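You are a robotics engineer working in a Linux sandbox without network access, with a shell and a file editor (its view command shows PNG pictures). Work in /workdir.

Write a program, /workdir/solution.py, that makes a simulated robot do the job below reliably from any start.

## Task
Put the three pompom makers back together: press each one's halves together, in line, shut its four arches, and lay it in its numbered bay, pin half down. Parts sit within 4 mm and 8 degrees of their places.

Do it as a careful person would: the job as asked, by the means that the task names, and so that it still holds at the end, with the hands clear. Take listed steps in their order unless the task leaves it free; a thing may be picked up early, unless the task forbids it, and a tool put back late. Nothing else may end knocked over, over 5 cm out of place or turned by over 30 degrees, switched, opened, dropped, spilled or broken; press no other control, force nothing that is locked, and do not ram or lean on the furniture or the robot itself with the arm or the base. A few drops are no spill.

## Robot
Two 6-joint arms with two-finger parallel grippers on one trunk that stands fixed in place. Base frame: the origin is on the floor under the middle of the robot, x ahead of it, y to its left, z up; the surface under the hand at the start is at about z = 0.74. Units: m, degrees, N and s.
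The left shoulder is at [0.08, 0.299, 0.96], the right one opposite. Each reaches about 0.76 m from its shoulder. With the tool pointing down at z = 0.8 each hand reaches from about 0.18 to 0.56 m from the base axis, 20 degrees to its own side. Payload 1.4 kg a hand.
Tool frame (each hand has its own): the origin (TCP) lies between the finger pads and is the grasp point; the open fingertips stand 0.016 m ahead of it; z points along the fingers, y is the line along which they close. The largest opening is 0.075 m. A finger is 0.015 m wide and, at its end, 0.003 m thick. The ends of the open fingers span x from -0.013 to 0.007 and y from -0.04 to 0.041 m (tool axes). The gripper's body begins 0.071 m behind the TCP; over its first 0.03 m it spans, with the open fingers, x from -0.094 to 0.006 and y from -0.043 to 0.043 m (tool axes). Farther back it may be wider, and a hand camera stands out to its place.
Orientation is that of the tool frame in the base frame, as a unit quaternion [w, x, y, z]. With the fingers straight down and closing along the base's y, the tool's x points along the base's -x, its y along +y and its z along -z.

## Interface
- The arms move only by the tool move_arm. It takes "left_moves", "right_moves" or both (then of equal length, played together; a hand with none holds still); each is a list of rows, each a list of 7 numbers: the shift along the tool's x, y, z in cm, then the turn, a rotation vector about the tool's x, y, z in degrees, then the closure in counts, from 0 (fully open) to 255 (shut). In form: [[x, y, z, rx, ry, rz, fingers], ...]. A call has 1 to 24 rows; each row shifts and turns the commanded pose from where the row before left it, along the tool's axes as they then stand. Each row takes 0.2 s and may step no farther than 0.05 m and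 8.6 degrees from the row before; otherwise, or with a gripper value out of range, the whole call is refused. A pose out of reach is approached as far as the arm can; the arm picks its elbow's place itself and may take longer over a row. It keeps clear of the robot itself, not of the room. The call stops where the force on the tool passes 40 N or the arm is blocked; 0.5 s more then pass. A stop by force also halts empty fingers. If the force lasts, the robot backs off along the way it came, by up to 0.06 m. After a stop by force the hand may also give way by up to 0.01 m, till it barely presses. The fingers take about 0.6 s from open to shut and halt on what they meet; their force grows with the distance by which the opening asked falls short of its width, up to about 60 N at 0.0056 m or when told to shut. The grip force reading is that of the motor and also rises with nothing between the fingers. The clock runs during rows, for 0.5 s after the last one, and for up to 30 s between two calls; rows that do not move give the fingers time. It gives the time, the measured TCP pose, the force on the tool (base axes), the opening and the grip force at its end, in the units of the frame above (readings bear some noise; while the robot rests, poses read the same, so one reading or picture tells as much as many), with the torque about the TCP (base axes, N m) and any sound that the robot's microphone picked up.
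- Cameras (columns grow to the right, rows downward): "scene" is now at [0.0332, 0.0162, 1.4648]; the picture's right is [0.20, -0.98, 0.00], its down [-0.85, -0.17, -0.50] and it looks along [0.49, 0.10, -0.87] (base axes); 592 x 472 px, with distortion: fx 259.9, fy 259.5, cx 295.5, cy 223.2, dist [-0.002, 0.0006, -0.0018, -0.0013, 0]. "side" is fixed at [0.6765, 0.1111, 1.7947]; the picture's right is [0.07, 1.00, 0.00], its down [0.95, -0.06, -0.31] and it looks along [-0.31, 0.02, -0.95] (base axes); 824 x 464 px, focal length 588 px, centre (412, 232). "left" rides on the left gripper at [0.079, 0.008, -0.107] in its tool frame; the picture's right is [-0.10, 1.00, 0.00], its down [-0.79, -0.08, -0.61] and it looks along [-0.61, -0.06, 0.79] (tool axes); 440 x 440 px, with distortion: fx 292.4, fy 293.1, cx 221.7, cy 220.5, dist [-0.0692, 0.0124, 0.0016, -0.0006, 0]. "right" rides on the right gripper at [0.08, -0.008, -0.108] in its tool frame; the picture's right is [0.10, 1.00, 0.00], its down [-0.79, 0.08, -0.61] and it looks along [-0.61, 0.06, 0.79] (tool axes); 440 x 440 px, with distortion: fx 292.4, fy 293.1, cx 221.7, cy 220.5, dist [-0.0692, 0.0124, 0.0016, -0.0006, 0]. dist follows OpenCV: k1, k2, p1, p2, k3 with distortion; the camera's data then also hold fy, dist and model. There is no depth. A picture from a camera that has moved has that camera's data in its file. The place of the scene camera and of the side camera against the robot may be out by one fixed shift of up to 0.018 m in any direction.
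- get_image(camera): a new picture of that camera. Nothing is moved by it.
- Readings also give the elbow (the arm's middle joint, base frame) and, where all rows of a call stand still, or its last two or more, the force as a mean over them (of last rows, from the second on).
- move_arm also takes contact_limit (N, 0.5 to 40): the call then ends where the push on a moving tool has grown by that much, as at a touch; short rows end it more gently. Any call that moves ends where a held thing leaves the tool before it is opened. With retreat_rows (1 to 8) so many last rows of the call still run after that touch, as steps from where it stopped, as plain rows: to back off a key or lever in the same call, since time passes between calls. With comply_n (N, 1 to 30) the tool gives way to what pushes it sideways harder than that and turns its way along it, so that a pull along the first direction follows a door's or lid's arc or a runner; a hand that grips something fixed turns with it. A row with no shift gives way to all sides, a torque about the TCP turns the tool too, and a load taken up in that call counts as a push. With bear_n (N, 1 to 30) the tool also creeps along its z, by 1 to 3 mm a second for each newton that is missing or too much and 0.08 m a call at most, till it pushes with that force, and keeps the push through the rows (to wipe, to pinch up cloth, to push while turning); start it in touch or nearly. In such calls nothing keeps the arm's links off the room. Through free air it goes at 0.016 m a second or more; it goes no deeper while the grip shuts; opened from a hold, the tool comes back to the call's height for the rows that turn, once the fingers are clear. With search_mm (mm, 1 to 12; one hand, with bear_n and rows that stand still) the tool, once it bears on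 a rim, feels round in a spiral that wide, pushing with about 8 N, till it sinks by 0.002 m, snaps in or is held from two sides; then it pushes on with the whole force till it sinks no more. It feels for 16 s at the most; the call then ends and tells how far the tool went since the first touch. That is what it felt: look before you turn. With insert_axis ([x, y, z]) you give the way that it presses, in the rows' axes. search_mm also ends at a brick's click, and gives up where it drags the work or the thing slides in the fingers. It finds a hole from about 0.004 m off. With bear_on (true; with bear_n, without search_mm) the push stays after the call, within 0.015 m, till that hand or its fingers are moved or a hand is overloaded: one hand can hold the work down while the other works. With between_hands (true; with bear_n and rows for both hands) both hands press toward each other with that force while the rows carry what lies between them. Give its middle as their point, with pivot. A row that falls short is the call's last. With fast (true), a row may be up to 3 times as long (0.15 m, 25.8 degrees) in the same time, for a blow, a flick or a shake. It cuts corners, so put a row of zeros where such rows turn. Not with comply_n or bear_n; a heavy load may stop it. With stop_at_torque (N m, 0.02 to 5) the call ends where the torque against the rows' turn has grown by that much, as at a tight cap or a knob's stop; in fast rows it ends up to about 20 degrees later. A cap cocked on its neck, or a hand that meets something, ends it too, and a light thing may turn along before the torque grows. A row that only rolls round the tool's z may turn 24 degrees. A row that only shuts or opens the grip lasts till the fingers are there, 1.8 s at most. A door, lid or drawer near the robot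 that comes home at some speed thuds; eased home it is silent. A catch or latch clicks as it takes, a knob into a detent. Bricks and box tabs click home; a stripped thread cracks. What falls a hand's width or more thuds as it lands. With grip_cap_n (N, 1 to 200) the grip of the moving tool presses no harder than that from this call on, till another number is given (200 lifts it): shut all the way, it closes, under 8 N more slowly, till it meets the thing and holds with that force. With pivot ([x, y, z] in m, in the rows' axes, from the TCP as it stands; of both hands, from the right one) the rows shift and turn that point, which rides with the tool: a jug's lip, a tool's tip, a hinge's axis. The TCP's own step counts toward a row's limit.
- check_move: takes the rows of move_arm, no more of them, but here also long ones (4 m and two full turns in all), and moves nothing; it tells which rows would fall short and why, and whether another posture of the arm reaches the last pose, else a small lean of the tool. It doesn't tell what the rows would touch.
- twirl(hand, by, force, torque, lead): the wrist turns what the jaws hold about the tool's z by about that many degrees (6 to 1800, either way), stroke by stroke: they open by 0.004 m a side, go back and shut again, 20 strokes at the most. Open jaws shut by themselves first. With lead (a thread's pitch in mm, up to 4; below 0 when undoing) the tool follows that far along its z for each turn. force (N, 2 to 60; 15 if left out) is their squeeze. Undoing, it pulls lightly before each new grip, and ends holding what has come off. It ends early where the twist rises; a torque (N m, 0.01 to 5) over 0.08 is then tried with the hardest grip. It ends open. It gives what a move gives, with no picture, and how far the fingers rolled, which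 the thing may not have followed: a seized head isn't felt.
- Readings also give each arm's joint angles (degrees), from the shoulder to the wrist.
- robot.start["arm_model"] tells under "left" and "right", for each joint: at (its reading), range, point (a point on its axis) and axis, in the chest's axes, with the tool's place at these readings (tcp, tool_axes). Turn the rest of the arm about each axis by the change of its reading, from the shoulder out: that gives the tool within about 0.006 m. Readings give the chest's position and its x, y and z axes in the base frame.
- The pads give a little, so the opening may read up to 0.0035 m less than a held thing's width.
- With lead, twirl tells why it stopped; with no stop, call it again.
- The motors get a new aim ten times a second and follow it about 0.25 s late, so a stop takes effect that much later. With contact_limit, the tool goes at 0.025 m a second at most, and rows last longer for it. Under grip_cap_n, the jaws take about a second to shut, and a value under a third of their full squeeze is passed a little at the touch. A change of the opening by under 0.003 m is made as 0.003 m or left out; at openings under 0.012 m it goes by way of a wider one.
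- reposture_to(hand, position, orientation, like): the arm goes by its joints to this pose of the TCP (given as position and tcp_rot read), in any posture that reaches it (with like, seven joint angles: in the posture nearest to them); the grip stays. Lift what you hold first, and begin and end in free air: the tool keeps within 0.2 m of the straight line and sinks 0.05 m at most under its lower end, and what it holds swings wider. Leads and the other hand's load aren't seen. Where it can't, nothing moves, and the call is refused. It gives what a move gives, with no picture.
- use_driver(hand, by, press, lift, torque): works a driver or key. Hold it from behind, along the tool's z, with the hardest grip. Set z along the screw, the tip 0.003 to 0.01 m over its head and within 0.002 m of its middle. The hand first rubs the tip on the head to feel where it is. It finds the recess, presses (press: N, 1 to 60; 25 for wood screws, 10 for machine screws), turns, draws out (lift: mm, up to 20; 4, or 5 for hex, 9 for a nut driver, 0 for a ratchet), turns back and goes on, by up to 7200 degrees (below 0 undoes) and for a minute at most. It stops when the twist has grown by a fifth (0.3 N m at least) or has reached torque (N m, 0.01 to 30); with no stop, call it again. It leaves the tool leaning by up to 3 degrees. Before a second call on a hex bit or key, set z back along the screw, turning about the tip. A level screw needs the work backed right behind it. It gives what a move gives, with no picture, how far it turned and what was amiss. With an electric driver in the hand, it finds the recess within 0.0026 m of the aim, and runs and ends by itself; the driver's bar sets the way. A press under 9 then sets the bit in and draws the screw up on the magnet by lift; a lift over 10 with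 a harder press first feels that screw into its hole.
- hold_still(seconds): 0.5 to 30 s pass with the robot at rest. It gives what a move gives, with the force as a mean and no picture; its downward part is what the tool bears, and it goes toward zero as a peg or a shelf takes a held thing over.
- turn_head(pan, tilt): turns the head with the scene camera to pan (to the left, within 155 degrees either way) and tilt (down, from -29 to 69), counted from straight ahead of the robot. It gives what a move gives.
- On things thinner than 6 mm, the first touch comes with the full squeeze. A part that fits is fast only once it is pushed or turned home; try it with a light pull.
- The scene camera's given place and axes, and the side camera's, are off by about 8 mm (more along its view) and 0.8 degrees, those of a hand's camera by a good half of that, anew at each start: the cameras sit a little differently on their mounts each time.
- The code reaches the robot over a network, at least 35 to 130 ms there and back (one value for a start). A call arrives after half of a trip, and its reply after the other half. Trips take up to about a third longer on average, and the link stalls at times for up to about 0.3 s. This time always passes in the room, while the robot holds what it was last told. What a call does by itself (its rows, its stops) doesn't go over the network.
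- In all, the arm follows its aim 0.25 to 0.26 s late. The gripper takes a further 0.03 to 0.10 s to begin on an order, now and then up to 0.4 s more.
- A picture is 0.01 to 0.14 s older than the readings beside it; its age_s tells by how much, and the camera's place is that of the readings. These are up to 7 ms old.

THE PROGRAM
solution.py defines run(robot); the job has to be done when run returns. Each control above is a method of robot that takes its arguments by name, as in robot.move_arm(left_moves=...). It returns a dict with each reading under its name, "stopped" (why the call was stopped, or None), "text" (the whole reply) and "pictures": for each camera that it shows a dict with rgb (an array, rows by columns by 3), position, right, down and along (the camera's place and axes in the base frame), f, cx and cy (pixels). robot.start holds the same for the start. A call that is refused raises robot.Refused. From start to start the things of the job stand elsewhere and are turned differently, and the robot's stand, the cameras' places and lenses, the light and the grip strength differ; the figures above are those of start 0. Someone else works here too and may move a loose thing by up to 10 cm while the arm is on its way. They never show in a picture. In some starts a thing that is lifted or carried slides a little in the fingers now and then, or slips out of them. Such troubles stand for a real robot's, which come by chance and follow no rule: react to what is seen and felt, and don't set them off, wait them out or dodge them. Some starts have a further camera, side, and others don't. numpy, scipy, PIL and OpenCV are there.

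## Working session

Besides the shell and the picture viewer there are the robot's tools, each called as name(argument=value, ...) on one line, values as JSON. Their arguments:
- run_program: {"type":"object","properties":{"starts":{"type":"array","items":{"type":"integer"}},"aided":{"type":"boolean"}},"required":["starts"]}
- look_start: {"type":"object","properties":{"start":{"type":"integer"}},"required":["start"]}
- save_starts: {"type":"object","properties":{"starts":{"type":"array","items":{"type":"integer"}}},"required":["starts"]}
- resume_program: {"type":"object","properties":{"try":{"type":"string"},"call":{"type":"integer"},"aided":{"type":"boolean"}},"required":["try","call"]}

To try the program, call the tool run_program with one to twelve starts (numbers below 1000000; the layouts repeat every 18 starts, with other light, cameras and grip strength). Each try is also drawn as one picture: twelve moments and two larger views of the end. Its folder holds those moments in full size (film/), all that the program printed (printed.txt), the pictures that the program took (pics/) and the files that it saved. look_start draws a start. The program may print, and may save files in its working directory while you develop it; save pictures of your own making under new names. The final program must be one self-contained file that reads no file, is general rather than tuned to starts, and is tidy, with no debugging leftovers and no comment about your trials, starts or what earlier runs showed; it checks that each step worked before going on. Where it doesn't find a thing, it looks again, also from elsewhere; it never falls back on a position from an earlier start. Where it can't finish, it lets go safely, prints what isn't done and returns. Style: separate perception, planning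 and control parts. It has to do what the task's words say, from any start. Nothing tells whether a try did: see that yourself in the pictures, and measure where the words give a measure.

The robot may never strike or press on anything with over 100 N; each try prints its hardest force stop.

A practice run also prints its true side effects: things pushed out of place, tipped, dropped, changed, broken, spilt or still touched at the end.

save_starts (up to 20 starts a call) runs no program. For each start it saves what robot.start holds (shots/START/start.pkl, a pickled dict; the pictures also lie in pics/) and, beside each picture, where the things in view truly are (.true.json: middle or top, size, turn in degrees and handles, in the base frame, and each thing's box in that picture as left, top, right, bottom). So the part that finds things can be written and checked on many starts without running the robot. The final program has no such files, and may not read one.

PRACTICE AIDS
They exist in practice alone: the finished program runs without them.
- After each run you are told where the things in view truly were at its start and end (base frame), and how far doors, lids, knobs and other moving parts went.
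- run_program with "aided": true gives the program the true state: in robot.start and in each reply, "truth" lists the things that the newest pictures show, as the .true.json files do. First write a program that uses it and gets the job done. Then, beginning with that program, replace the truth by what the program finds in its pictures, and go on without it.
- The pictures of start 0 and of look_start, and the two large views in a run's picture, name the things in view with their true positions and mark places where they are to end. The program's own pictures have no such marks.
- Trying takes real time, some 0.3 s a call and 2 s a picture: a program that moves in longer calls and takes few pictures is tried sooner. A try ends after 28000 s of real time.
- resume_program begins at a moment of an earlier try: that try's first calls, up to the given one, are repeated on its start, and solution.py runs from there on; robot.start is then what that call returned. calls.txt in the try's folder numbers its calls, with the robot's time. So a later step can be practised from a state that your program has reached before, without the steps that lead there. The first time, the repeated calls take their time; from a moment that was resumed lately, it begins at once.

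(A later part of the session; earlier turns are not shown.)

```bash
cd /workdir; cat src/6_plan.py
```

```text
# =============================================================================================
# Planning: grips, ways and places to work
# =============================================================================================

FROM_PADS = shift(-1.5 * MM, 0, -9.5 * MM)      # the TCP, from where the pads grip
FROM_TIPS = shift(-1.5 * MM, 0, -TIP)
FAR_LOOK, HUB_LOOK, NEAR_LOOK, JUST_SHORT = (shift(z=-back * MM) for back in (90, 60, 35, 12))
HUB_TOP = shift(z=17 * MM)
STAND_FRONT, STAND_TOP = 0.15, 0.835
BULKS = np.array([(0, 0, 16, 48), (0, 0, -80, 64), (80, 0, -107, 50)]) * MM      # balls around the hand: x, y, z, radius
SWEEP_START, SWEEP_END = 205 * DEG, -8 * DEG
SWEPT_END = {"right": 0, "left": 1}
BENCH_YAW, BENCH_SPAN = -55 * DEG, 0.22
DETOUR = 1.5                                    # cost of setting a thing down once more


@dataclass(frozen=True)
class Hold:
    """A way to grip a part: the pads' height on it, its width there, the cost of each heading, and how much deeper it is tried first."""
    height: float
    width: float
    opening: float
    force: float
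    headings: dict
    plunge: float = 0.0

    def clearance(self, grips, body):
        """How far the closing fingers stay from the bits of the part that stand out beyond its gripped width."""
        points = thinned(body.at(np.eye(4)).faces().reshape(-1, 3), 2.5 * MM) + (0, 0, self.plunge)
        x, y, z = np.moveaxis(apply_all(np.linalg.inv(grips), points[points[:, 2] > self.height - 8 * MM]), -1, 0)
        outside = np.maximum(z - TIP, np.maximum(x - 9 * MM, 0.82 * (-5.25 * MM - x) - 0.57 * (TIP - z)))
        return np.where((np.abs(y) > self.width / 2 + 2.5 * MM) & (np.abs(y) < self.opening / 2 + 8 * MM), outside, 1).min(1)

    def grips(self, body, pitch_weight):
        """Tool poses in the part's frame, with their costs."""
        options = list(product(np.unique([*self.headings, *np.negative([*self.headings])]), (0, 180), (-20, -10, 0, 10, 20, 28, 35, 40, 45)))
        grips = np.array([shift(z=self.height) @ tool_down((heading + flip) * DEG, pitch * DEG) @ FROM_PADS for heading, flip, pitch in options])
        heading, _, pitch = np.array(options).T
        grazing = 3 * ramp(pitch, 20, 45) ** 2 + 5 * ramp(self.clearance(grips, body), 6 * MM, 0) ** 2
        return grips, pitch_weight * (pitch / 30) ** 2 + grazing + [self.headings[angle] for angle in np.abs(heading)]


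def ring_hold(size):
    return Hold(6.5 * MM, size * MM, (size + 15) * MM, 30, {0: 0, 15: 0, 28: 0.1, 38: 0.25}, 9.5 * MM)


def hold_for(name, body):
    """A pin half is taken by its boss, a shut maker by its upper ring, all else by the disc on top."""
    size, kind = name
    if kind == "pin":
        return Hold(-3.5 * MM, 8.3 * MM, 26 * MM, 25, dict.fromkeys(range(0, 81, 20), 0))
    if kind == "maker" and is_shut(body):
        return ring_hold(size)
    return Hold(14.5 * MM, disc_width(size) - 1.6 * MM, disc_width(size) + 16 * MM, 40, {0: 0.3, 15: 0, 30: 0.1})


def is_shut(body):
    return np.abs(body.angles).max() < 15 * DEG


def sweep_point(size, side, angle):
    """Where the fingertips push, in the maker's frame, when that hand's arches stand at this angle."""
    hinge = turn(z=SWEPT_END[side] * np.pi) @ shift(hinge_reach(size)) @ turn(z=angle)
    return pose(apply(hinge, (-hinge_reach(size), -(size / 2 + 3) * MM, -9.5 * MM)))


def sweep_zone(size):
    """Points, in the maker's frame, over which arches and fingertips pass."""
    reach = hinge_reach(size)
    arches = polar(np.linspace(0.2, 1, 6)[:, None] * (2 * reach + 11 * MM), np.linspace(180, 355, 24) * DEG)
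    fingers = polar(np.linspace(0.5, 1, 3)[:, None] * (np.hypot(reach, size / 2 * MM) + 14 * MM), np.linspace(0, 80, 8) * DEG)
    one_end = at_height(np.r_[arches.reshape(-1, 2), fingers.reshape(-1, 2)] + (reach, 0), 0)
    return np.r_[one_end, -one_end]


def thinned(points, spacing):
    return points[np.unique(np.rint(points / spacing), axis=0, return_index=True)[1]]


def footprint(body):
    return thinned(body.at(np.eye(4)).faces().reshape(-1, 3) * (1, 1, 0), 7 * MM)


def wireframe(corners, spacing):
    shares = np.linspace(0, 1, 12)[:, None, None, None]
    return thinned((corners[:, None] * shares + corners * (1 - shares)).reshape(-1, 3), spacing)


@lru_cache(None)
def hand_points(gap):
    """Points on the parts of the fingers and of the gripper that can come near the board."""
    fingers = np.concatenate([wireframe(hull, 7 * MM) for hull in finger_hulls(gap)])
    body = np.concatenate([wireframe(hull[hull[:, 2] > -0.1], 22 * MM) for hull in BODY_HULLS])
    return fingers[fingers[:, 2] > -20 * MM], body


def strain(arm, tools):
    """Cost of having the tool at each pose; infinite out of reach and at the robot's stand."""
    flat = tools.reshape(-1, 4, 4)
    seeds, cost = arm.posture(flat), np.full(len(flat), np.inf)
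    wrists = np.linalg.norm(flat[:, :2, 3] - 0.2 * flat[:, :2, 2] - arm.points[0, :2], axis=1)
    likely = np.flatnonzero((np.abs(seeds[:, 5]) < 135 * DEG) & (wrists < 0.62))
    joints, reached = arm.solve(flat[likely], seeds[likely], 1e-3, 9)
    as_read, ease = arm.tool(joints, False), arm.ease(joints)
    bulks = apply_all(as_read, BULKS[:, :3])
    spare = (np.hypot((bulks[..., 0] - STAND_FRONT).clip(0), (bulks[..., 2] - STAND_TOP).clip(0)) - BULKS[:, 3]).min(1)
    spare = np.minimum(spare, as_read[:, 0, 3] - 0.215)
    cost[likely] = np.where(reached & (spare > 0) & (ease > 3 * DEG),
                            2 * ramp(spare, 20 * MM, 0) ** 2 + 2 * ramp(ease, 12 * DEG, 3 * DEG) ** 2, np.inf)
    return cost.reshape(tools.shape[:-2])


def ahead_of(tool, forward, leftward=0.0, up=0.0):
    """The tool pose shifted as seen along its heading."""
    return pose(apply(turn(z=heading_of(tool)), (forward, leftward, up))) @ tool


def outlook(hand, over, body):
    """A tool pose near this one from which the camera sees the body past the fingers and their load."""
    def bearings(points):
        return points[:, :2] / points[:, 2:].clip(0.01)

    shifts = np.array(list(product((-25, 0, 25), (-60, -40, 40, 60), (10, 30)))) * MM
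    tools, to_camera = np.array([ahead_of(over, *step) for step in shifts]), inverse(hand.arm.mount())
    load = thinned(hand.load.body.faces().reshape(-1, 3), 4 * MM)
    hanging = load - HALF_HEIGHT * hand.load.body.pose[:3, 2]
    screen = cKDTree(bearings(apply(to_camera, np.r_[load, hanging, hand_points(hand.gap)[0]])))
    points, costs = thinned(body.faces().reshape(-1, 3), 5 * MM), strain(hand.arm, tools) + np.linalg.norm(shifts, axis=1) / 0.05
    for index, tool in enumerate(tools):
        seen = bearings(apply(to_camera @ inverse(tool), points))
        costs[index] += 8 * np.mean((screen.query(seen)[0] < 0.04) | (np.abs(seen).max(1) > 0.72))
    return tools[np.argmin(costs)]


class Ground:
    """How far each point over the board is from each thing that lies there."""

    def __init__(self, board, things):
        self.board, self.low = board, board[:2, 3] - BOARD_HALF - 0.2
        self.shape = np.int32((BOARD_HALF + 0.2) * 2 / CELL)
        self.away, self.top = {}, {}
        for name, body in things.items():
            faces, edges = body.faces(), np.zeros(self.shape, np.uint8)
            cv2.polylines(edges, list(np.int32((faces[..., :2] - self.low)[..., ::-1] / CELL + 0.5)), True, 1)
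            cv2.drawContours(edges, cv2.findContours(edges, cv2.RETR_EXTERNAL, cv2.CHAIN_APPROX_SIMPLE)[0], -1, 1, -1)
            self.away[name], self.top[name] = cv2.distanceTransform(1 - edges, cv2.DIST_L2, 5) * CELL, faces[..., 2].max()

    def cells(self, points):
        cells = np.int32((points[..., :2] - self.low) / CELL + 0.5).clip(0, self.shape - 1)
        return cells[..., 0] * self.shape[1] + cells[..., 1]

    def rooms(self, points):
        """For each thing, how near each set of points comes to it, seen from above."""
        cells = self.cells(points)
        return {name: away.ravel()[cells].min(-1) for name, away in self.away.items()}

    def crowding(self, tools, gap, without):
        """Cost of how near a hand at each pose comes to things, to the board and to the card behind it."""
        fingers, body = (apply_all(tools, points) for points in hand_points(gap))
        points = np.concatenate([fingers, body], -2)
        cells, clear = self.cells(points), body[..., 2].min(-1) - BOARD_TOP - 5 * MM
        for name in set(self.away) - set(without):
            gaps = np.hypot(self.away[name].ravel()[cells], (points[..., 2] - self.top[name]).clip(0))
            clear = np.minimum(clear, gaps.min(-1))
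        behind = points[..., 0] - 0.15 * (points[..., 2] - BOARD_TOP) - self.board[0, 3] - BOARD_HALF[0]
        return 6 * ramp(clear, 12 * MM, 0) ** 2 + 4 * ramp(behind.max(-1), -20 * MM, 30 * MM) ** 2


@dataclass
class Transfer:
    """A hand takes a part with this grip and carries it through these poses, the last being where it is to lie."""
    cost: float
    hand: Hand = None
    hold: Hold = None
    grip: np.ndarray = None
    path: np.ndarray = None
    final: bool = True


@dataclass
class Bench:
    """A place at which a maker can be joined and shut, and what has to make room first."""
    cost: float
    place: np.ndarray = None
    blockers: tuple = ()


class Planner:
    """Weighs the options for the scene as it is now; whim adds chance, so that a retry goes another way."""

    def __init__(self, hands, board, things, whim):
        self.hands, self.board, self.things, self.whim = hands, board, things, whim
        self.ground = Ground(board, things)

    def _places(self, height, yaws, margin, spacing):
        xs, ys = (np.arange(-(half // step), half // step + 1) * step for half, step in zip(BOARD_HALF - margin, spacing))
        return np.array([level(*apply(self.board, (x, y, height)), yaw) for x, y, yaw in product(xs, ys, yaws)])

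    def _edge_cost(self, places):
        inside = (BOARD_HALF - np.abs(apply(inverse(self.board), places[:, :3, 3])[:, :2])).min(1)
        return np.where(inside > 0.03, ramp(inside, 0.08, 0.04) ** 2, np.inf)

    def _carry_path(self, name, start, goal, swing):
        """Level poses just high enough to pass over everything, from above the start down to the goal."""
        path = np.array([level(*(start[:3, 3] + (goal - start)[:3, 3] * share), yaw_of(start) + swing * share)
                         for share in np.linspace(0, 1, 5)])
        rooms = self.ground.rooms(apply_all(path, footprint(self.things[name])))
        tops = [self.ground.top[other] for other, room in rooms.items() if other != name and room.min() < 0.04]
        carried = path.copy()
        carried[:, 2, 3] = max([BOARD_TOP + 16 * MM] + tops) + 14 * MM + REST[name[1]]
        return np.r_[carried, path[-1:]]

    def transfer(self, name, start, goal, base=None):
        """The best way to carry a part in one go; base is the thing that it is put on or into."""
        hold, without = hold_for(name, self.things[name]), [name, base, *company(self.things, name)]
        grips, costs = hold.grips(self.things[name], 3.0 if base and base != HOLDER else 0.7)
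        costs = costs + self.ground.crowding(start @ grips, hold.opening, without)
        swing = wrap(yaw_of(goal) - yaw_of(start), np.pi)
        paths = [self._carry_path(name, start, goal, turned) for turned in (swing, swing - np.copysign(np.pi, swing))]
        best = Transfer(np.inf)
        for hand in self.hands:
            taking = costs + strain(hand.arm, np.array([start @ grips, start @ grips @ FAR_LOOK])).max(0)
            for path, turning in zip(paths, (abs(swing), np.pi - abs(swing))):
                able = np.flatnonzero(taking < best.cost)
                total = taking[able] + 0.15 * turning + self.whim(len(able)) + strain(hand.arm, path[-1] @ grips[able])
                able, total = able[total < best.cost], total[total < best.cost]
                total += self.ground.crowding(path[-1] @ grips[able], hold.opening, without)
                total += strain(hand.arm, path[:-1, None] @ grips[able]).max(0) / 2
                if total.min(initial=np.inf) < best.cost:
                    best = Transfer(total.min(), hand, hold, grips[able[total.argmin()]], path)
        return best

    def free_spots(self, name, count, keep_free=None):
        """Handy places where a part can be set down, the best first."""
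        body, side = self.things[name], {"pin": 1, "socket": -1, "maker": 0}[name[1]]
        places = self._places(REST[name[1]], np.arange(6) * 30 * DEG, 0.04, (0.025, 0.03))
        points = apply_all(places, footprint(body))
        room = np.min([room for other, room in self.ground.rooms(points).items() if other != name], 0)
        if keep_free is not None:
            room = np.minimum(room, cKDTree(keep_free[:, :2]).query(points[..., :2], distance_upper_bound=0.05)[0].min(1) - 0.01)
        cost = np.linalg.norm(places[:, :2, 3] - (0.38, 0.24 * side), axis=1) / 0.1 + self._edge_cost(places)
        cost = cost + np.where(room > 8 * MM, 3 * ramp(room, 30 * MM, 8 * MM) ** 2, np.inf) + self.whim(len(places))
        return [places[index] for index in np.argsort(cost)[:count] if np.isfinite(cost[index])]

    def route(self, name, goal, base=None):
        """The next transfer toward a goal: to the goal itself, or to a spot from which a better grip can be had."""
        start = self.things[name].pose
        best = self.transfer(name, start, goal, base)
        least = best.cost
        for spot in self.free_spots(name, 24) if least > DETOUR + 0.5 else ():
            onward = self.transfer(name, spot, goal, base).cost + DETOUR
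            if onward + 0.3 < least:
                first = self.transfer(name, start, spot)
                if onward + first.cost / 2 < least:
                    best, least = replace(first, final=False), onward + first.cost / 2
        if not np.isfinite(least):
            raise Setback(f"no way was found to carry the {title(name)}")
        return best

    def aside(self, name, keep_free):
        """A spot for a part that has to make room."""
        spots = self.free_spots(name, 16, keep_free)
        if not spots:
            raise Setback(f"there is no room for the {title(name)}")
        costs = [self.transfer(name, self.things[name].pose, spot).cost + 0.05 * rank for rank, spot in enumerate(spots)]
        return spots[np.argmin(costs)]

    def _leans(self, size, places, without):
        """Cost of shutting a maker at each place, and for each hand the lean that suits there."""
        pitches = np.array([0, -12, 15, 28]) * DEG
        total, chosen = 0, {}
        for hand in self.hands:
            leans = np.array([tool_down(75 * DEG, pitch, -35 * DEG * hand.sign) @ FROM_TIPS for pitch in pitches])
            low = [sweep_point(size, hand.side, angle) for angle in np.linspace(SWEEP_START, SWEEP_END, 5)]
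            stations = np.array([*(point @ leans for point in low), raised(low[0], 0.04) @ leans, HUB_TOP @ leans @ HUB_LOOK])
            tools = places[:, None, None] @ stations
            cost = strain(hand.arm, tools).max(1) + self.ground.crowding(tools[:, :5], 0.0, without).max(1) + (pitches / (25 * DEG)) ** 2
            total, chosen[hand.side] = total + cost.min(1), leans[cost.argmin(1)]
        return total, chosen

    def _joining_cost(self, size, place):
        """Cost of bringing the socket half onto a pin half here, directly or with a change of grip."""
        socket = size, "socket"
        grips, costs = hold_for(socket, None).grips(self.things[socket], 3.0)
        regripped = DETOUR + min((strain(hand.arm, place @ grips) + costs).min() for hand in self.hands)
        return min(regripped, self.transfer(socket, self.things[socket].pose, place, (size, "pin")).cost)

    def bench(self, size):
        """The best place to join and shut the maker of this size."""
        joined = (size, "maker") in self.things
        lower = (size, "maker" if joined else "pin")
        places = self._places(HALF_HEIGHT, np.array([-40, -55, -70, -85]) * DEG, 0.04, (0.0125, 0.025))
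        places = np.r_[[levelled(self.things[lower].facing(BENCH_YAW).pose)], places[np.abs(places[:, 1, 3]) < BENCH_SPAN]]
        rooms = self.ground.rooms(apply_all(places, sweep_zone(size)))
        del rooms[lower]
        if not joined:
            rooms[size, "socket"] = self.ground.rooms(apply_all(places, footprint(self.things[lower])))[size, "socket"]
        fixed = [HOLDER, *company(self.things, HOLDER)]
        cost = self._edge_cost(places) + self.whim(len(places)) + DETOUR * (np.arange(len(places)) > 0)
        cost += 4 * (places[:, 1, 3] / BENCH_SPAN) ** 4 + 0.3 * ((yaw_of(places) - BENCH_YAW) / (20 * DEG)) ** 2
        for name, room in rooms.items():
            cost = cost + np.where(room > 8 * MM, ramp(room, 20 * MM, 8 * MM) ** 2, np.inf if name in fixed else DETOUR)
        blockers = [tuple(name for name, room in rooms.items() if room[index] <= 8 * MM) for index in range(len(places))]
        benches = []
        for group in sorted(set(blockers), key=len):
            limit = min((bench.cost for bench in benches), default=np.inf) + DETOUR
            own = np.flatnonzero([others == group for others in blockers] & (cost < limit))
            if len(own):
                total = cost[own] + self._leans(size, places[own], [lower, (size, "socket"), *group])[0]
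                benches += [Bench(total[index], places[own[index]], group) for index in np.argsort(total)[:40]]
        best = Bench(np.inf)
        for bench in sorted(benches, key=lambda bench: bench.cost)[:30]:
            if bench.cost < best.cost and not joined:
                bench.cost += self._joining_cost(size, bench.place)
            best = min(best, bench, key=lambda bench: bench.cost)
        return best

    def leans_at(self, size, place):
        """Each hand's lean for shutting a maker where it lies."""
        cost, leans = self._leans(size, place[None], [(size, "maker")])
        if not np.isfinite(cost[0]):
            raise Setback(f"the {title((size, 'maker'))} is out of one hand's reach")
        return {side: lean[0] for side, lean in leans.items()}


def survey_pose(hand, board, outward, whim):
    """A tool pose from which the camera overlooks the board's depth, this far to the hand's side of its middle."""
    poses, costs = [], []
    sideways, heading = 0.04 * np.tanh(whim(1) - whim(1))[0], 0.4 * np.tanh(whim(1) - whim(1))[0]
    for pitch, height in product(np.arange(-10, 26, 5) * DEG, (0.34, 0.32, 0.3, 0.27, 0.24)):
        axes = tool_down(heading, pitch)
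        camera = board[:3, 3] + (-BOARD_HALF[0] - 0.045 - height * np.tan(pitch), hand.sign * outward + sideways, height)
        poses.append(pose(camera) @ axes @ pose(-hand.arm.mount()[:3, 3]))
        costs.append(((pitch - 5 * DEG) / (15 * DEG)) ** 2 + (0.34 - height) / 0.04)
    return poses[np.argmin(costs + strain(hand.arm, np.array(poses)))]
```

```bash
cd /workdir; cat src/8_job.py
```

```text
# =============================================================================================
# The job
# =============================================================================================

SURVEY_STATIONS = (0.0, 0.16, 0.33)
HEAD_POSES = ((0, 55), (25, 55), (-25, 55), (0, 65), (0, 40))       # pan and tilt in degrees
PRESS_FORCES, LATCHING_FORCE, LATCHED_WITHIN = (24, 29, 34), 50, 1.2 * MM
MAX_SETBACKS, MAX_SETBACKS_IN_A_ROW = 20, 8


@dataclass(frozen=True)
class Fitting:
    """How a part goes home: lined up at some height within some play along x and y, and sent a little beyond; it may stay this short."""
    hover: float
    play: tuple
    beyond: float
    short: float


PIN_FIT = Fitting(13 * MM, (0.8 * MM, 0.8 * MM), 2 * MM, 6 * MM)
BAY_FIT = Fitting(20 * MM, (2 * MM, 0.9 * MM), 5 * MM, 4 * MM)


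class Job:
    def __init__(self, robot):
        self.robot = robot
        self.hands = left, right = [Hand(robot, side) for side in SIDES]
        left.partner, right.partner = right, left
        self.scene, self.swept, self.seated = Scene(self.hands), set(), set()
        self.things = self.scene.things
        self.begun = dict.fromkeys(SIZES, 0)
        self.setbacks_in_a_row, self.chance = 0, np.random.default_rng(0)

    def whim(self, count):
        return self.chance.random(count) * np.clip(0.5 * (self.setbacks_in_a_row - 1), 0, 3)

    def planner(self):
        return Planner(self.hands, self.scene.board, self.things, self.whim)

    # ----- Looking round

    def get_ready(self):
        """Clears the head's view, lets each camera see its own fingers, and finds the board."""
        for hand in self.hands:
            hand.open()
            hand.park()
            self.scene.see_fingers(hand)
        for pan, tilt in HEAD_POSES:
            self.robot.turn_head(pan=pan, tilt=tilt)
            self.scene.see_board(self.robot.get_image(camera="scene")["pictures"]["scene"])
            if self.scene.board is not None:
                return
        raise Setback("the board was not found")

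    def survey(self):
        """Looks the whole board over with both hands' cameras."""
        views, holder_seen = [], False
        first = min(self.hands, key=lambda hand: hand.parked)
        first.partner.park()
        for hand, outward in product((first, first.partner), SURVEY_STATIONS):
            hand.open()
            hand.go(survey_pose(hand, self.scene.board, outward, self.whim))
            views.append(self.scene.look(hand))
            if outward < SURVEY_STATIONS[-1]:
                holder_seen |= self.scene.search_holder(views[-1])
        if not holder_seen:
            raise Setback("the holder was not found")
        self.scene.search_parts(views)
        self.seated = {size for size in self.seated if self.in_bay(size, 6 * MM, 10 * DEG)}

    def in_bay(self, size, within, askew):
        maker = self.things.get((size, "maker"))
        if not maker or not is_shut(maker):
            return False
        offset = bay_offset(self.things[HOLDER].pose, maker, size)
        return np.abs(offset[:3]).max() < within and np.abs(offset[3:]).max() < askew

    # ----- Taking and setting down

    def take(self, name, transfer):
        """Grips a part under the camera's eye and lifts it."""
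        hand, hold = transfer.hand, transfer.hold
        hand.partner.park()
        hand.open()
        hand.go(self.things[name].pose @ transfer.grip @ FAR_LOOK)
        body = self.scene.locate(hand, name, 0.03)
        if name[1] == "maker" and is_shut(body) and not company(self.things, name):
            self.squeeze_rings(name, transfer)
        place = self.approach(name, transfer)
        grip = place @ transfer.grip
        hand.move(grip, step=4 * MM)
        hand.nudge(grip, 1.2 * MM)
        hand.shut(hold.force)
        if abs(hand.gap - hold.width) > 3.5 * MM:
            raise Setback(f"the grip on the {title(name)} failed")
        hand.load = Load(name, self.scene.remove(name).at(inverse(hand.pose) @ place), hand.gap, hand.pose)
        hand.move(raised(hand.pose, (transfer.path[0] - place)[2, 3]), step=0.01)
        self.scene.see_load(hand)

    def approach(self, name, transfer):
        """Measures a part from close by, brings the fingers just short of their grip, and gives the part's place."""
        hand = transfer.hand
        hand.move(settled(self.things[name].pose) @ transfer.grip @ NEAR_LOOK, step=0.015)
        hand.open()
        place = settled(self.scene.locate(hand, name).pose)
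        hand.open(transfer.hold.opening)
        hand.move(place @ transfer.grip @ JUST_SHORT, step=0.01)
        hand.nudge(place @ transfer.grip @ JUST_SHORT, slack=2)
        return place

    def squeeze_rings(self, name, transfer):
        """Pinches all four arches at once; they are only as narrow as the ring when they are latched."""
        hand, hold = transfer.hand, ring_hold(name[0])
        grip = self.approach(name, transfer) @ transfer.grip
        hand.move(grip, raised(grip, -hold.plunge), step=4 * MM)
        self.scene.calibration.forget(name)
        hand.shut(hold.force)
        if hand.gap > hold.width + LATCHED_WITHIN:
            for force in (LATCHING_FORCE, hold.force):
                hand.open(hold.opening)
                hand.shut(force)
        if hand.gap > hold.width + LATCHED_WITHIN:
            self.swept.discard(name[0])
            raise Setback(f"the arches of the {title(name)} are not shut")
        self.things[name] = Body(self.things[name].mesh, self.things[name].pose, np.zeros(4))
        hand.open(hold.opening)
        hand.move(grip, step=5 * MM)

    def release(self, hand):
        """Lets go of the load where it is and draws the hand back."""
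        self.things[hand.load.name] = hand.carried
        hand.move(hand.pose, touching=True)
        hand.open(hand.gap + 15 * MM)
        hand.move(raised(hand.pose, 0.05), step=0.01)
        hand.open()

    def set_down(self, hand, place):
        name = hand.load.name
        hand.move(raised(hand.holding_at(place), 8 * MM), step=0.01)
        hand.move(raised(hand.holding_at(place), -4 * MM), step=3 * MM, touching=True)
        self.release(hand)
        self.scene.locate(hand, name)

    def fetch(self, name, goal, base=None):
        """Gets a part into a hand with a grip that suits the goal, setting it down on the way if need be."""
        for _ in range(3):
            transfer = self.planner().route(name, goal, base)
            self.take(name, transfer)
            if transfer.final:
                return transfer
            self.deliver(transfer)
        raise Setback(f"no good grip on the {title(name)} was found")

    def deliver(self, transfer):
        hand = transfer.hand
        hand.move(*hand.holding_at(transfer.path[1:-1]))
        self.scene.see_load(hand)
        self.set_down(hand, transfer.path[-1])

    def lower_onto(self, hand, base, seat, fitting):
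        """Lines the load up over its seat on the base and lowers it home."""
        def holding(height):
            return raised(hand.holding_at(home), height)

        home = levelled(self.things[base].pose) @ seat
        hand.move(holding(fitting.hover + 15 * MM), holding(fitting.hover + 2 * MM), step=0.01)
        for leniency in np.r_[1, 1, np.linspace(1, 2, 10)]:
            home = self.scene.see_over(hand, base) @ seat
            offset = difference(home, hand.carried.pose)
            if np.abs(offset[3:]).max() > 3 * DEG * leniency or np.abs(offset[:3] - (0, 0, fitting.hover)).max() > 8 * MM * leniency:
                hand.move(holding(fitting.hover + 2 * MM), step=0.01)
            elif np.linalg.norm(offset[:2] @ home[:2, :2] / fitting.play) > leniency:
                hand.nudge(pose((0, 0, fitting.hover) - offset[:3]) @ hand.pose, 0.4 * MM, slack=3)
            else:
                hand.move(raised(hand.pose, -offset[2] - fitting.beyond), step=2 * MM, touching=True)
                if (hand.carried.pose - home)[2, 3] < fitting.short:
                    return
                hand.move(raised(hand.pose, fitting.hover), holding(fitting.hover + 2 * MM), step=4 * MM)
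        raise Setback(f"the {title(hand.load.name)} does not go home on the {title(base)}")

    # ----- The three steps for each maker

    def join(self, size):
        """Sets the socket half on the pin, presses it home, and lifts it to see that the pin half comes along."""
        pin, socket = (size, "pin"), (size, "socket")
        stacked = socket in company(self.things, pin)
        transfer = self.fetch(socket, levelled(self.things[pin].pose), pin)
        hand = transfer.hand
        self.things[pin] = self.things[pin].facing(yaw_of(transfer.path[-1]))
        way = hand.holding_at(transfer.path[1:-1])
        beside = outlook(hand, way[-1], self.things[pin])
        hand.move(*way[:-1], beside)
        presses = 0
        while not (presses or stacked) or self.scene.still_lies(hand, pin):
            if presses == 3:
                raise Setback(f"the halves of the {title((size, 'maker'))} do not hold together")
            self.scene.locate(hand, pin, 0.03)
            self.lower_onto(hand, pin, np.eye(4), PIN_FIT)
            self.scene.calibration.forget(pin)
            hand.load.rest = hand.pose
            for force in PRESS_FORCES:
                hand.bear_down(force, hand.load.body.pose[:3, 3])
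                if "snap" in hand.heard:
                    break
            hand.move(raised(hand.load.rest, 25 * MM), step=5 * MM)
            hand.move(beside, step=0.01)
            presses += 1
        lower = self.scene.remove(pin)
        maker = joined(size, lower, hand.carried)
        hand.load = replace(hand.load, name=(size, "maker"), body=maker.at(hand.load.body.pose))
        self.scene.joined.add(size)
        self.scene.see_load(hand)
        hand.move(way[-1], step=0.015)
        self.set_down(hand, levelled(lower.pose))

    def shut(self, size):
        """Sweeps both ends shut, and once more, a little farther, where an arch still stands open."""
        name = size, "maker"
        self.things[name] = self.things[name].facing(BENCH_YAW)
        leans, sweepers = self.planner().leans_at(size, levelled(self.things[name].pose)), self.hands
        for last_angle in SWEEP_END * np.array([1, 1.75, 2.5]):
            places = self.stand_by(name, leans)
            for hand in sweepers:
                self.sweep(hand, size, places, leans, last_angle)
            self.scene.calibration.forget(name)
            self.things[name] = Body(part_mesh(size, "maker"), places[hand], np.full(4, 5 * DEG))
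            hand.partner.park()
            gaps = self.scene.locate(hand, name, swing=0.2).angles.reshape(2, 2).max(0)
            sweepers = [hand for hand in self.hands if gaps[SWEPT_END[hand.side]] > 8 * DEG]
            if not sweepers:
                break
        if not is_shut(self.things[name]):
            raise Setback(f"the arches of the {title(name)} are not shut")
        self.swept.add(size)

    def stand_by(self, name, leans):
        """Brings both hands, fingers shut, over a maker; gives its place as each hand sees it."""
        seen = {}
        for hand in sorted(self.hands, key=lambda hand: hand.parked):
            hand.shut(20)
            hand.go(levelled(self.things[name].pose) @ HUB_TOP @ leans[hand.side] @ HUB_LOOK)
            place = self.scene.locate(hand, name, 0.03).pose
            seen[hand] = inverse(hand.pose) @ place
        return {hand: levelled(hand.pose @ seen[hand]) for hand in self.hands}

    @staticmethod
    def sweep(hand, size, places, leans, last_angle):
        """The hand pushes the two arches of its end round their hinge, while its partner holds the hub down."""
        def at(angle):
            return places[hand] @ sweep_point(size, hand.side, angle) @ leans[hand.side]

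        helper, start = hand.partner, hand.pose
        hub = places[helper] @ HUB_TOP @ leans[helper.side]
        helper.move(raised(hub, 15 * MM), step=0.015)
        helper.nudge(raised(hub, 15 * MM), slack=2)
        helper.move(raised(hub, -2 * MM), step=3 * MM, touching=True)
        helper.bear_down(10)
        hand.move(raised(at(SWEEP_START), 0.04))
        hand.move(at(SWEEP_START), step=0.01)
        hand.move(*map(at, np.linspace(SWEEP_START, 20 * DEG, 20)[1:]), step=0.015)
        hand.move(*map(at, np.linspace(20 * DEG, last_angle, 7)[1:]), touching=True)
        hand.move(at(25 * DEG), raised(at(25 * DEG), 0.04), start, step=0.01)
        helper.move(raised(hub, 20 * MM), hub @ HUB_LOOK, step=0.015)

    def seat(self, size):
        """Lays the maker in its bay and looks whether it lies there."""
        name = size, "maker"
        transfer = self.fetch(name, bay_pose(self.things[HOLDER].pose, size), HOLDER)
        hand = transfer.hand
        flipped = abs(wrap(yaw_of(transfer.path[-1]) - yaw_of(self.things[HOLDER].pose))) > np.pi / 2
        way = hand.holding_at(transfer.path[1:-1])
        hand.move(*way[:-2], ahead_of(way[-1], -65 * MM, up=15 * MM))
        self.scene.locate(hand, HOLDER, 0.03)
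        hand.move(way[-1])
        self.lower_onto(hand, HOLDER, bay_pose(np.eye(4), size) @ turn(z=np.pi * flipped), BAY_FIT)
        self.release(hand)
        self.scene.locate(hand, name, 4 * MM)
        if not self.in_bay(size, 4 * MM, 6 * DEG):
            raise Setback(f"the {title(name)} does not lie in its bay")
        self.seated.add(size)

    def finish_one(self):
        """Takes the maker that is easiest now through all the steps that it still needs."""
        todo = [size for size in SIZES if size not in self.seated]
        at_hand = [size for size in todo if (size, "maker") in self.things or {(size, "pin"), (size, "socket")} <= set(self.things)]
        if not at_hand or at_hand != todo and self.setbacks_in_a_row < 3:
            raise Setback("not all parts were found")
        for size in self.swept.intersection(at_hand):
            if (size, "maker") in self.things and is_shut(self.things[size, "maker"]):
                return self.seat(size)
        for size in at_hand:
            if (size, "pin") in self.things and (size, "socket") in company(self.things, (size, "pin")):
                return self.join(size)
        planner = self.planner()
        size, bench = min(((size, planner.bench(size)) for size in at_hand), key=lambda entry: entry[1].cost + self.begun[entry[0]])
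        if not np.isfinite(bench.cost):
            raise Setback("there is no room to work")
        self.begun[size] += 1
        for name in bench.blockers:
            self.deliver(self.fetch(name, self.planner().aside(name, apply(bench.place, sweep_zone(size)))))
        lower = (size, "maker") if (size, "maker") in self.things else (size, "pin")
        if np.abs(difference(levelled(self.things[lower].facing(BENCH_YAW).pose), bench.place)).max() > 1e-3:
            self.deliver(self.fetch(lower, bench.place))
        if lower[1] == "pin":
            self.join(size)
        self.shut(size)
        self.seat(size)

    # ----- Setbacks

    def let_go(self, hand):
        """Puts back what the hand holds and brings the hand clear."""
        if hand.load:
            hand.move(raised(hand.pose, max(0.0, BOARD_TOP + 0.075 - hand.pose[2, 3])), step=0.01)
            hand.go(raised(hand.load.rest, 0.05))
            hand.move(hand.load.rest, step=4 * MM, touching=True)
            self.release(hand)
        if hand.gap > 3 * MM and hand.closure == 255:
            hand.open(hand.gap + 15 * MM)
        hand.move(raised(hand.pose, max(0.0, BOARD_TOP + 0.09 - hand.pose[2, 3])), step=0.01)
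        hand.park()
        hand.open()

    def clear_hands(self):
        for hand in self.hands:
            for attempt in range(4):
                try:
                    self.let_go(hand)
                    break
                except Exception as trouble:
                    print(f"While letting go: {trouble}.")
                    if attempt:
                        hand.load = None

    def run(self):
        setbacks = 0
        while setbacks < MAX_SETBACKS and self.setbacks_in_a_row < MAX_SETBACKS_IN_A_ROW:
            try:
                if self.scene.board is None:
                    self.get_ready()
                self.survey()
                if len(self.seated) == len(SIZES):
                    break
                self.finish_one()
                self.setbacks_in_a_row = 0
            except Exception as trouble:        # whatever went wrong, the hands let go and the job starts from a fresh look
                print(f"Looking again, because {trouble}.")
                setbacks, self.setbacks_in_a_row = setbacks + 1, self.setbacks_in_a_row + 1
                self.clear_hands()
        self.clear_hands()
        for size in SIZES:
            print(f"The {title((size, 'maker'))} " + ("lies shut in its bay." if size in self.seated else "is NOT done."))


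def run(robot):
    Job(robot).run()
```

```bash
cd /workdir; cat src/4_calib.py src/5_control.py
```

```text
# =============================================================================================
# Calibration: where the hands and their cameras truly are
# =============================================================================================

MOVING_JOINTS = [0, 1, 3, 4, 5, 6]
EASY_POSTURE = np.array([0, 20, 90, 60, 90, 0]) * DEG


class ArmModel:
    """Kinematics of one arm, as read and as corrected by the errors estimated so far."""

    OFFSETS, GAINS, BASE, CAMERA = slice(0, 6), slice(6, 12), slice(12, 18), slice(18, 24)
    SPREAD = np.r_[np.array([1.5, 2, 2, 4, 2.5, 2.5]) * DEG, [0.002, 0.008, 0.008, 0.01, 0.005, 0.003],
                   [0.015] * 3, [0.5 * DEG] * 3, [0.005] * 3, [0.5 * DEG] * 3]

    def __init__(self, start, side):
        model = start["arm_model"][side]
        chest = pose(start["chest position"], np.array(start["chest axes"]).T)
        self.rest = np.array(model["at"])[MOVING_JOINTS] * DEG
        self.limits = np.array(model["range"])[MOVING_JOINTS] * DEG
        self.points = apply(chest, np.array(model["point"])[MOVING_JOINTS])
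        self.axes = np.array(model["axis"])[MOVING_JOINTS] @ chest[:3, :3].T
        self.axes /= np.linalg.norm(self.axes, axis=1)[:, None]
        self.tool_at_rest = chest @ pose(model["tcp"], Rotation.from_matrix(np.array(model["tool_axes"]).T).as_matrix())
        self.twists = np.zeros((6, 4, 4))
        self.twists[:, :3, :3], self.twists[:, :3, 3] = np.cross(np.eye(3), self.axes[:, None]), np.cross(self.points, self.axes)
        self.errors = np.zeros(len(self.SPREAD))
        self.given_mount = inverse(self.tool(self.rest, False)) @ camera_pose(start["pictures"][side])

    def forward(self, joints, true=True):
        """Pose of the tool and its rates of change with the joints, for one posture or many."""
        errors = self.errors * true
        swings = (joints - self.rest + errors[self.OFFSETS] + errors[self.GAINS] * (joints - EASY_POSTURE))[..., None, None]
        steps = np.eye(4) + np.sin(swings) * self.twists + (1 - np.cos(swings)) * (self.twists @ self.twists)
        links = [displaced(pose(self.points[0]), errors[self.BASE]) @ pose(-self.points[0])]
        for joint in range(6):
            links.append(links[-1] @ steps[..., joint, :, :])
        tool, links = links[-1] @ self.tool_at_rest, np.stack(links[1:], -3)
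        axes = (links[..., :3, :3] @ self.axes[..., None])[..., 0]
        levers = tool[..., None, :3, 3] - (links[..., :3, :3] @ self.points[..., None])[..., 0] - links[..., :3, 3]
        return tool, np.concatenate([np.cross(axes, levers), axes], -1).swapaxes(-1, -2)

    def tool(self, joints, true=True):
        return self.forward(joints, true)[0]

    def solve(self, goals, seeds, within=2e-5, rounds=25):
        """Joints for many tool poses, and which of them are reached."""
        joints, pending = np.array(seeds, float), np.arange(len(goals))
        for _ in range(rounds):
            if not len(pending):
                break
            tools, rates = self.forward(joints[pending])
            errors = difference(tools, goals[pending])
            far = np.abs(errors).max(1) > within
            pending, rates, errors = pending[far], rates[far], errors[far, :, None]
            steps = np.linalg.solve(rates.swapaxes(1, 2) @ rates + 1e-5 * np.eye(6), rates.swapaxes(1, 2) @ errors)[..., 0]
            steps *= np.minimum(1, 0.5 / np.abs(steps).max(1, keepdims=True))
            joints[pending] = np.clip(joints[pending] + steps, *self.limits.T)
        return joints, ~np.isin(np.arange(len(goals)), pending)

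    def posture(self, goals):
        """A first guess of the joints for these tool poses."""
        outward = goals[:, :2, 3] - 0.2 * goals[:, :2, 2] - self.points[0, :2]
        bearing = np.arctan2(outward[:, 1], outward[:, 0])
        seeds = np.tile(EASY_POSTURE, (len(goals), 1))
        seeds[:, 0] = bearing * self.axes[0, 2]
        seeds[:, 5] = wrap(bearing - heading_of(goals)) * (self.axes[5] @ self.tool_at_rest[:3, 2])
        return seeds

    def reach(self, goal, seed=None):
        """Joints for one tool pose."""
        joints, reached = self.solve(goal[None], self.posture(goal[None]) if seed is None else [seed])
        if not reached[0]:
            raise Setback("a place is out of reach")
        return joints[0]

    def ease(self, joints):
        """How far the joints are from their limits and the elbow from stretched."""
        spare = np.minimum(joints - self.limits[:, 0], self.limits[:, 1] - joints).min(-1)
        return np.minimum(spare, (joints[..., 2] - 25 * DEG) / 2)

    def mount(self):
        return displaced(self.given_mount, self.errors[self.CAMERA])

    def camera(self, joints):
        return self.tool(joints) @ self.mount()

    def sensitivity(self, joints, point):
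        """How a point fixed to the camera shifts and turns with each error."""
        def about(centre):
            return np.block([[np.eye(3), np.cross(np.eye(3), point - centre).T], [np.zeros((3, 3)), np.eye(3)]])

        tool, rates = self.forward(joints)
        rates = about(tool[:3, 3]) @ rates
        return np.c_[rates, rates * (joints - EASY_POSTURE), about(self.points[0]),
                     about(apply(tool, self.mount()[:3, 3])) @ np.kron(np.eye(2), tool[:3, :3])]


@dataclass(eq=False)
class Landmark:
    """The level pose of a thing for as long as it lies still."""
    pose: np.ndarray


@dataclass
class Record:
    """A sighting of a landmark; whitening scales its misfit by its noise, the three parts that tell of the level first."""
    arm: ArmModel
    joints: np.ndarray
    in_camera: np.ndarray
    landmark: Landmark
    whitening: np.ndarray


class Calibration:
    """Fits both arms' errors to the latest sightings of things that lie level on the board; stray sightings count little."""

    PLAY = np.r_[1.2 * MM, 1.2 * MM, 0.8 * MM, [0.45 * DEG] * 3]
    LEVEL_FIRST, FREE = [2, 3, 4, 0, 1, 5], [0, 1, 5]
    MEMORY = 80

    def __init__(self, arms):
        self.arms, self.landmarks, self.records, self.tips = list(arms), {}, [], {}

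    def forget(self, name):
        self.landmarks.pop(name, None)

    def see_fingers(self, arm, tip_in_camera):
        """Takes in where the camera sees the point between the fingertips."""
        self.tips[arm] = tip_in_camera

    def see_lying(self, arm, joints, name, in_camera, fit, height):
        """Takes in a sighting of a thing that should lie level with its origin at this height."""
        seen = arm.camera(joints) @ in_camera
        place, known = level(*seen[:2, 3], height, yaw_of(seen)), self.landmarks.get(name)
        if not known or distance(known.pose, place) > 0.08 or abs(wrap(yaw_of(known.pose) - yaw_of(place))) > 20 * DEG:
            self.landmarks[name] = Landmark(place)
        ray = np.r_[(seen - arm.camera(joints))[:3, 3], 0, 0, 0]
        noise = 4 * fit.covariance[:6, :6] + np.diag(self.PLAY ** 2) + np.outer(ray, ray) * 0.005 ** 2
        noise *= np.interp(fit.agreement, (0.6, 0.85), (3, 1)) ** 2
        order = np.eye(6)[self.LEVEL_FIRST]
        whitening = np.linalg.solve(np.linalg.cholesky(order @ noise @ order.T), order)
        self.records = self.records[1 - self.MEMORY:] + [Record(arm, joints, in_camera, self.landmarks[name], whitening)]

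    def _slot(self, arm):
        return self.arms.index(arm) * len(arm.SPREAD) + np.arange(len(arm.SPREAD))

    def _firm_equations(self, count):
        """Misfits and their rates of change for what is never in doubt: errors are small, and the fingertips are on the tool."""
        spread = np.tile(ArmModel.SPREAD, len(self.arms))
        misfits, rates = [np.concatenate([arm.errors for arm in self.arms]) / spread], [np.eye(len(spread), count) / spread[:, None]]
        for arm, tip in self.tips.items():
            mount, rate = arm.mount(), np.zeros((3, count))
            rate[:, self._slot(arm)[arm.CAMERA]] = np.c_[np.eye(3), np.cross(np.eye(3), mount[:3, :3] @ tip).T]
            misfits.append((apply(mount, tip) - (0, 0, TIP)) / (0.4 * MM))
            rates.append(rate / (0.4 * MM))
        return np.concatenate(misfits), np.concatenate(rates)

    def _sighting_equations(self, slots, count):
        misfits, rates = np.zeros((len(self.records), 6)), np.zeros((len(self.records), 6, count))
        for record, misfit, rate in zip(self.records, misfits, rates):
            seen = record.arm.camera(record.joints) @ record.in_camera
            misfit[:] = record.whitening @ difference(record.landmark.pose, seen)
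            rate[:, self._slot(record.arm)] = record.whitening @ record.arm.sensitivity(record.joints, seen[:3, 3])
            rate[:, slots[record.landmark]] = -record.whitening[:, self.FREE]
        return misfits, rates

    def solve(self):
        """Least squares, reweighted first mildly and then sharply against sightings that disagree; the latest count most."""
        landmarks, first = dict.fromkeys(record.landmark for record in self.records), len(self.arms) * len(ArmModel.SPREAD)
        slots = {landmark: first + 3 * index + np.arange(3) for index, landmark in enumerate(landmarks)}
        count, freshness = first + 3 * len(slots), 0.5 + 0.5 * 0.8 ** np.arange(len(self.records))[::-1, None]
        weights = np.ones((len(self.records), 6))
        for sharpness in (0.5, 1):
            firm, firm_rates = self._firm_equations(count)
            misfits, rates = self._sighting_equations(slots, count)
            for _ in range(10):
                roots = np.sqrt(weights * freshness)
                rows = np.r_[firm_rates, (rates * roots[..., None]).reshape(-1, count)]
                change = -np.linalg.solve(rows.T @ rows, rows.T @ np.r_[firm, (misfits * roots).ravel()])
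                left = np.cumsum((misfits + rates @ change) ** 2, 1)[:, [2, 2, 2, 5, 5, 5]]
                weights = (1 + left / 9) ** -sharpness
            for arm in self.arms:
                arm.errors = arm.errors + change[self._slot(arm)]
            for landmark, slot in slots.items():
                landmark.pose = displaced(landmark.pose, change[slot] @ np.eye(6)[self.FREE])


# =============================================================================================
# Control: one arm with its gripper and camera
# =============================================================================================

SIDES = {"left": 1, "right": -1}
OWN_GRIPPER = np.r_[box_corners((7,), (-100, 100), (-47, -80)), box_corners((-40,), (-100, 100), (-77, -80))]
FINGER_HULL = np.r_[box_corners((-5.5, 8.5), (0, 2.5), (16,)), box_corners((-52, 11), (0, 19), (-50,))]
BODY_HULLS = (np.r_[box_corners((-52, 11), (-25, 25), (-50,)), box_corners((-95, 11), (-50, 50), (-71, -200))],
              box_corners((0, 100), (-30, 30), (-90, -140)))


def finger_hulls(gap):
    return [(FINGER_HULL + (0, gap / 2, 0)) * (1, side, 1) for side in (1, -1)]


class HandView(View):
    """A picture of a hand's camera, with the hand's own body and the other hand left out."""

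    def __init__(self, hand, picture):
        super().__init__(picture, hand.arm.camera(hand.joints))
        self.arm, self.joints, self.gap = hand.arm, hand.joints, hand.gap
        self.hide(apply(hand.pose, OWN_GRIPPER))
        for hull in finger_hulls(hand.gap):
            self.hide(apply(hand.pose, hull), self.clear_of_fingers)
        for hull in (*finger_hulls(hand.partner.gap), *BODY_HULLS):
            self.hide(apply(hand.partner.pose, hull))
        self.follow_calibration()

    def follow_calibration(self):
        self.camera = self.arm.camera(self.joints)
        self.fingers = [Body(finger_mesh(self.gap), self.arm.tool(self.joints))]


@dataclass
class Load:
    """A part in the fingers: its body in the tool frame, its width, and a pose of the tool at which it can be put down."""
    name: tuple
    body: Body
    width: float
    rest: np.ndarray


class Hand:
    """Brings the tool to true poses in spite of soft joints and friction."""

    FRICTION = np.array([0.27, 0.7, 0.43, 0.4, 0.33, 0.42]) * DEG       # how far each joint trails its command
    STIFFNESS = np.array([80, 80, 80, 10, 10, 10])                      # N m per radian
    STILL = 0.05 * DEG
    NUDGING = [2, 3, 4]                                                 # joints with short levers

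    def __init__(self, robot, side):
        self.robot, self.side, self.sign = robot, side, SIDES[side]
        self.arm = ArmModel(robot.start, side)
        self.joints, self.lead = self.arm.rest, np.zeros(6)             # the command is joints + lead
        self.closure, self.heard, self.load, self.partner = 0, "", None, None
        self.home = shift(0.23, 0.46 * self.sign, 0.95) @ tool_down(0.6 * self.sign)
        self._read(robot.start)

    @property
    def pose(self):
        return self.arm.tool(self.joints)

    @property
    def parked(self):
        return distance(self.pose, self.home) < 0.06

    @property
    def carried(self):
        return self.load.body.at(self.pose @ self.load.body.pose)

    def holding_at(self, place):
        """The tool pose that has the load at this place."""
        return place @ inverse(self.load.body.pose)

    def _read(self, reply):
        """Takes the joint readings, refined by the position reading."""
        def reading(name):
            return np.array(reply[f"{self.side}_{name}"])

        joints = reading("joint angles")[MOVING_JOINTS] * DEG
        tool, rates = self.arm.forward(joints, False)
        joints += np.linalg.pinv(rates[:3]) @ (reading("position") - tool[:3, 3])
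        self.lead, self.joints = self.lead - (joints - self.joints), joints
        self.gap = float(reading("finger_gap"))

    def _in_rows(self, commands):
        """The commands, with more in between where a step is too long for one row."""
        rows = [self.joints + self.lead]
        for command in commands:
            step = difference(*self.arm.tool(np.array([rows[-1], command]), False))
            count = int(max(np.linalg.norm(step[:3]) / 0.045, np.linalg.norm(step[3:]) / (8 * DEG))) + 1
            rows += list(np.linspace(rows[-1], command, count + 1)[1:])
        return rows[1:]

    def _send(self, commands, **options):
        """Commands these joint angles, row by row."""
        commands = self._in_rows(commands)
        for first in range(0, len(commands), 24):
            part = np.array([self.joints + self.lead, *commands[first:first + 24]])
            poses = self.arm.tool(part, False)
            steps = np.linalg.inv(poses[:-1]) @ poses[1:]
            rows = [[*row, self.closure] for row in np.c_[steps[:, :3, 3] * 100, rotation_vector(steps) / DEG].tolist()]
            try:
                reply = self.robot.move_arm(**{self.side + "_moves": rows}, **options)
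            except self.robot.Refused as refusal:
                raise Setback(f"the {self.side} hand's move was refused: {refusal}") from refusal
            self.lead = part[-1] - self.joints
            self._read(reply)
            self.partner._read(reply)
            self.heard = reply["text"].partition("heard:")[2].partition("\n")[0]
            fell_short = f"{self.side} hand out of reach" in reply["text"] and np.ptp(part, axis=0).max() > 2 * DEG
            trouble = reply["stopped"] or fell_short and "out of reach"
            if trouble:
                self.lead = np.zeros(6)
            if self.load and self.gap < self.load.width - 4 * MM:
                self.load, trouble = None, "the part slipped out"
            if trouble:
                raise Setback(f"the {self.side} hand was stopped: {trouble}")

    def _track(self, goals, step):
        """Joint angles along straight lines through the goals."""
        track, here = [self.joints], self.pose
        for goal in goals:
            change = difference(here, goal)
            count = int(max(np.linalg.norm(change[:3]) / step, np.linalg.norm(change[3:]) / (6 * DEG))) + 1
            for share in np.arange(1, count + 1) / count:
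                track.append(self.arm.reach(displaced(here, change * share), track[-1]))
            here = goal
        return track

    def _unwinding(self):
        """Commands that take the strain out of joints that press on something."""
        wound = self.lead - np.clip(self.lead, -2 * self.FRICTION, 2 * self.FRICTION)
        return [self.joints + self.lead - wound * share for share in (0.5, 1) if wound.any()]

    def _drive(self, track, touching=False):
        """Follows the track, leading each joint that has to move by its friction."""
        lead, commands, anchor = np.clip(self.lead, -self.FRICTION / 2, self.FRICTION / 2), [], track[0]
        for joints in track[1:]:
            moving = np.abs(joints - anchor) > self.STILL
            lead = np.where(moving, self.FRICTION * np.clip((joints - anchor) / (2 * self.STILL), -1, 1), lead)
            anchor = np.where(moving, joints, anchor)
            commands.append(joints + lead)
        self._send(self._unwinding() + commands)
        if not touching:
            trust = np.interp(np.abs(self.joints - track[0]) / DEG, (0.1, 0.2, 2, 10), (0, 0.3, 0.3, 0.8))
            self.lead = np.clip(self.lead + trust * (lead - self.lead), -1.25 * self.FRICTION, 1.25 * self.FRICTION)

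    def move(self, *goals, step=0.02, touching=False):
        """Moves along straight lines; touching says that the tool may end up held back by something."""
        self._drive(self._track(goals, step), touching)

    def nudge(self, goal, within=1 * MM, slack=1.0, tries=4):
        """Corrects a small error of position, as far as small turns of the joints can; in height, slack times as much will do."""
        weight = np.array([1, 1, 1 / slack])
        for _ in range(tries):
            tool, rates = self.arm.forward(self.joints)
            error, rates = (goal - tool)[:3, 3] * weight, rates[:3, self.NUDGING] * weight[:, None]
            turns = np.linalg.solve(rates.T @ rates + 0.04 ** 2 * np.eye(3), rates.T @ error)
            if np.linalg.norm(rates @ turns) < within:
                return
            self._drive([self.joints, self.joints + 0.9 * turns @ np.eye(6)[self.NUDGING]])

    def go(self, goal):
        """Swings through free air to a pose, the tool's point on a straight line where the arm allows."""
        start, target = self.pose, self.arm.reach(goal)
        count = int(max(distance(start, goal) / 0.03, np.abs(target - self.joints).sum() / (9 * DEG),
                        np.linalg.norm(difference(start, goal)[3:]) / (5 * DEG))) + 1
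        shares = np.r_[np.arange(count), count - 0.5, count - 0.15, count][:, None] / count
        between = self.joints + (target - self.joints) * shares
        poses = self.arm.tool(between)
        poses[:, :3, 3] = start[:3, 3] + (goal - start)[:3, 3] * shares
        straight, reached = self.arm.solve(poses, between)
        self._drive(straight if reached.all() else between)

    def park(self):
        if not self.parked:
            self.go(self.home)

    def bear_down(self, force, point=(0, 0, TIP), rows=4):
        """Winds the soft joints up so that this point of the tool bears down on what it touches."""
        tool, rates = self.arm.forward(self.joints)
        lead = rates.T @ np.r_[0, 0, -force, np.cross(tool[:3, :3] @ point, (0, 0, -force))] / self.STIFFNESS
        self._send([self.joints + self.lead + (lead - self.lead) * share for share in np.arange(1, rows + 1) / rows])

    def open(self, gap=MAX_GAP):
        closure, self.load = round(255 * (1 - min(gap / MAX_GAP, 1))), None
        if closure != self.closure:
            self._send(self._unwinding())
            self.closure = closure
            self._send([self.joints + self.lead])

    def shut(self, force):
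        if self.closure != 255:
            self.closure = 255
            self._send([self.joints + self.lead] * 3, grip_cap_n=force)

    def view(self):
        return HandView(self, self.robot.get_image(camera=self.side)["pictures"][self.side])
```

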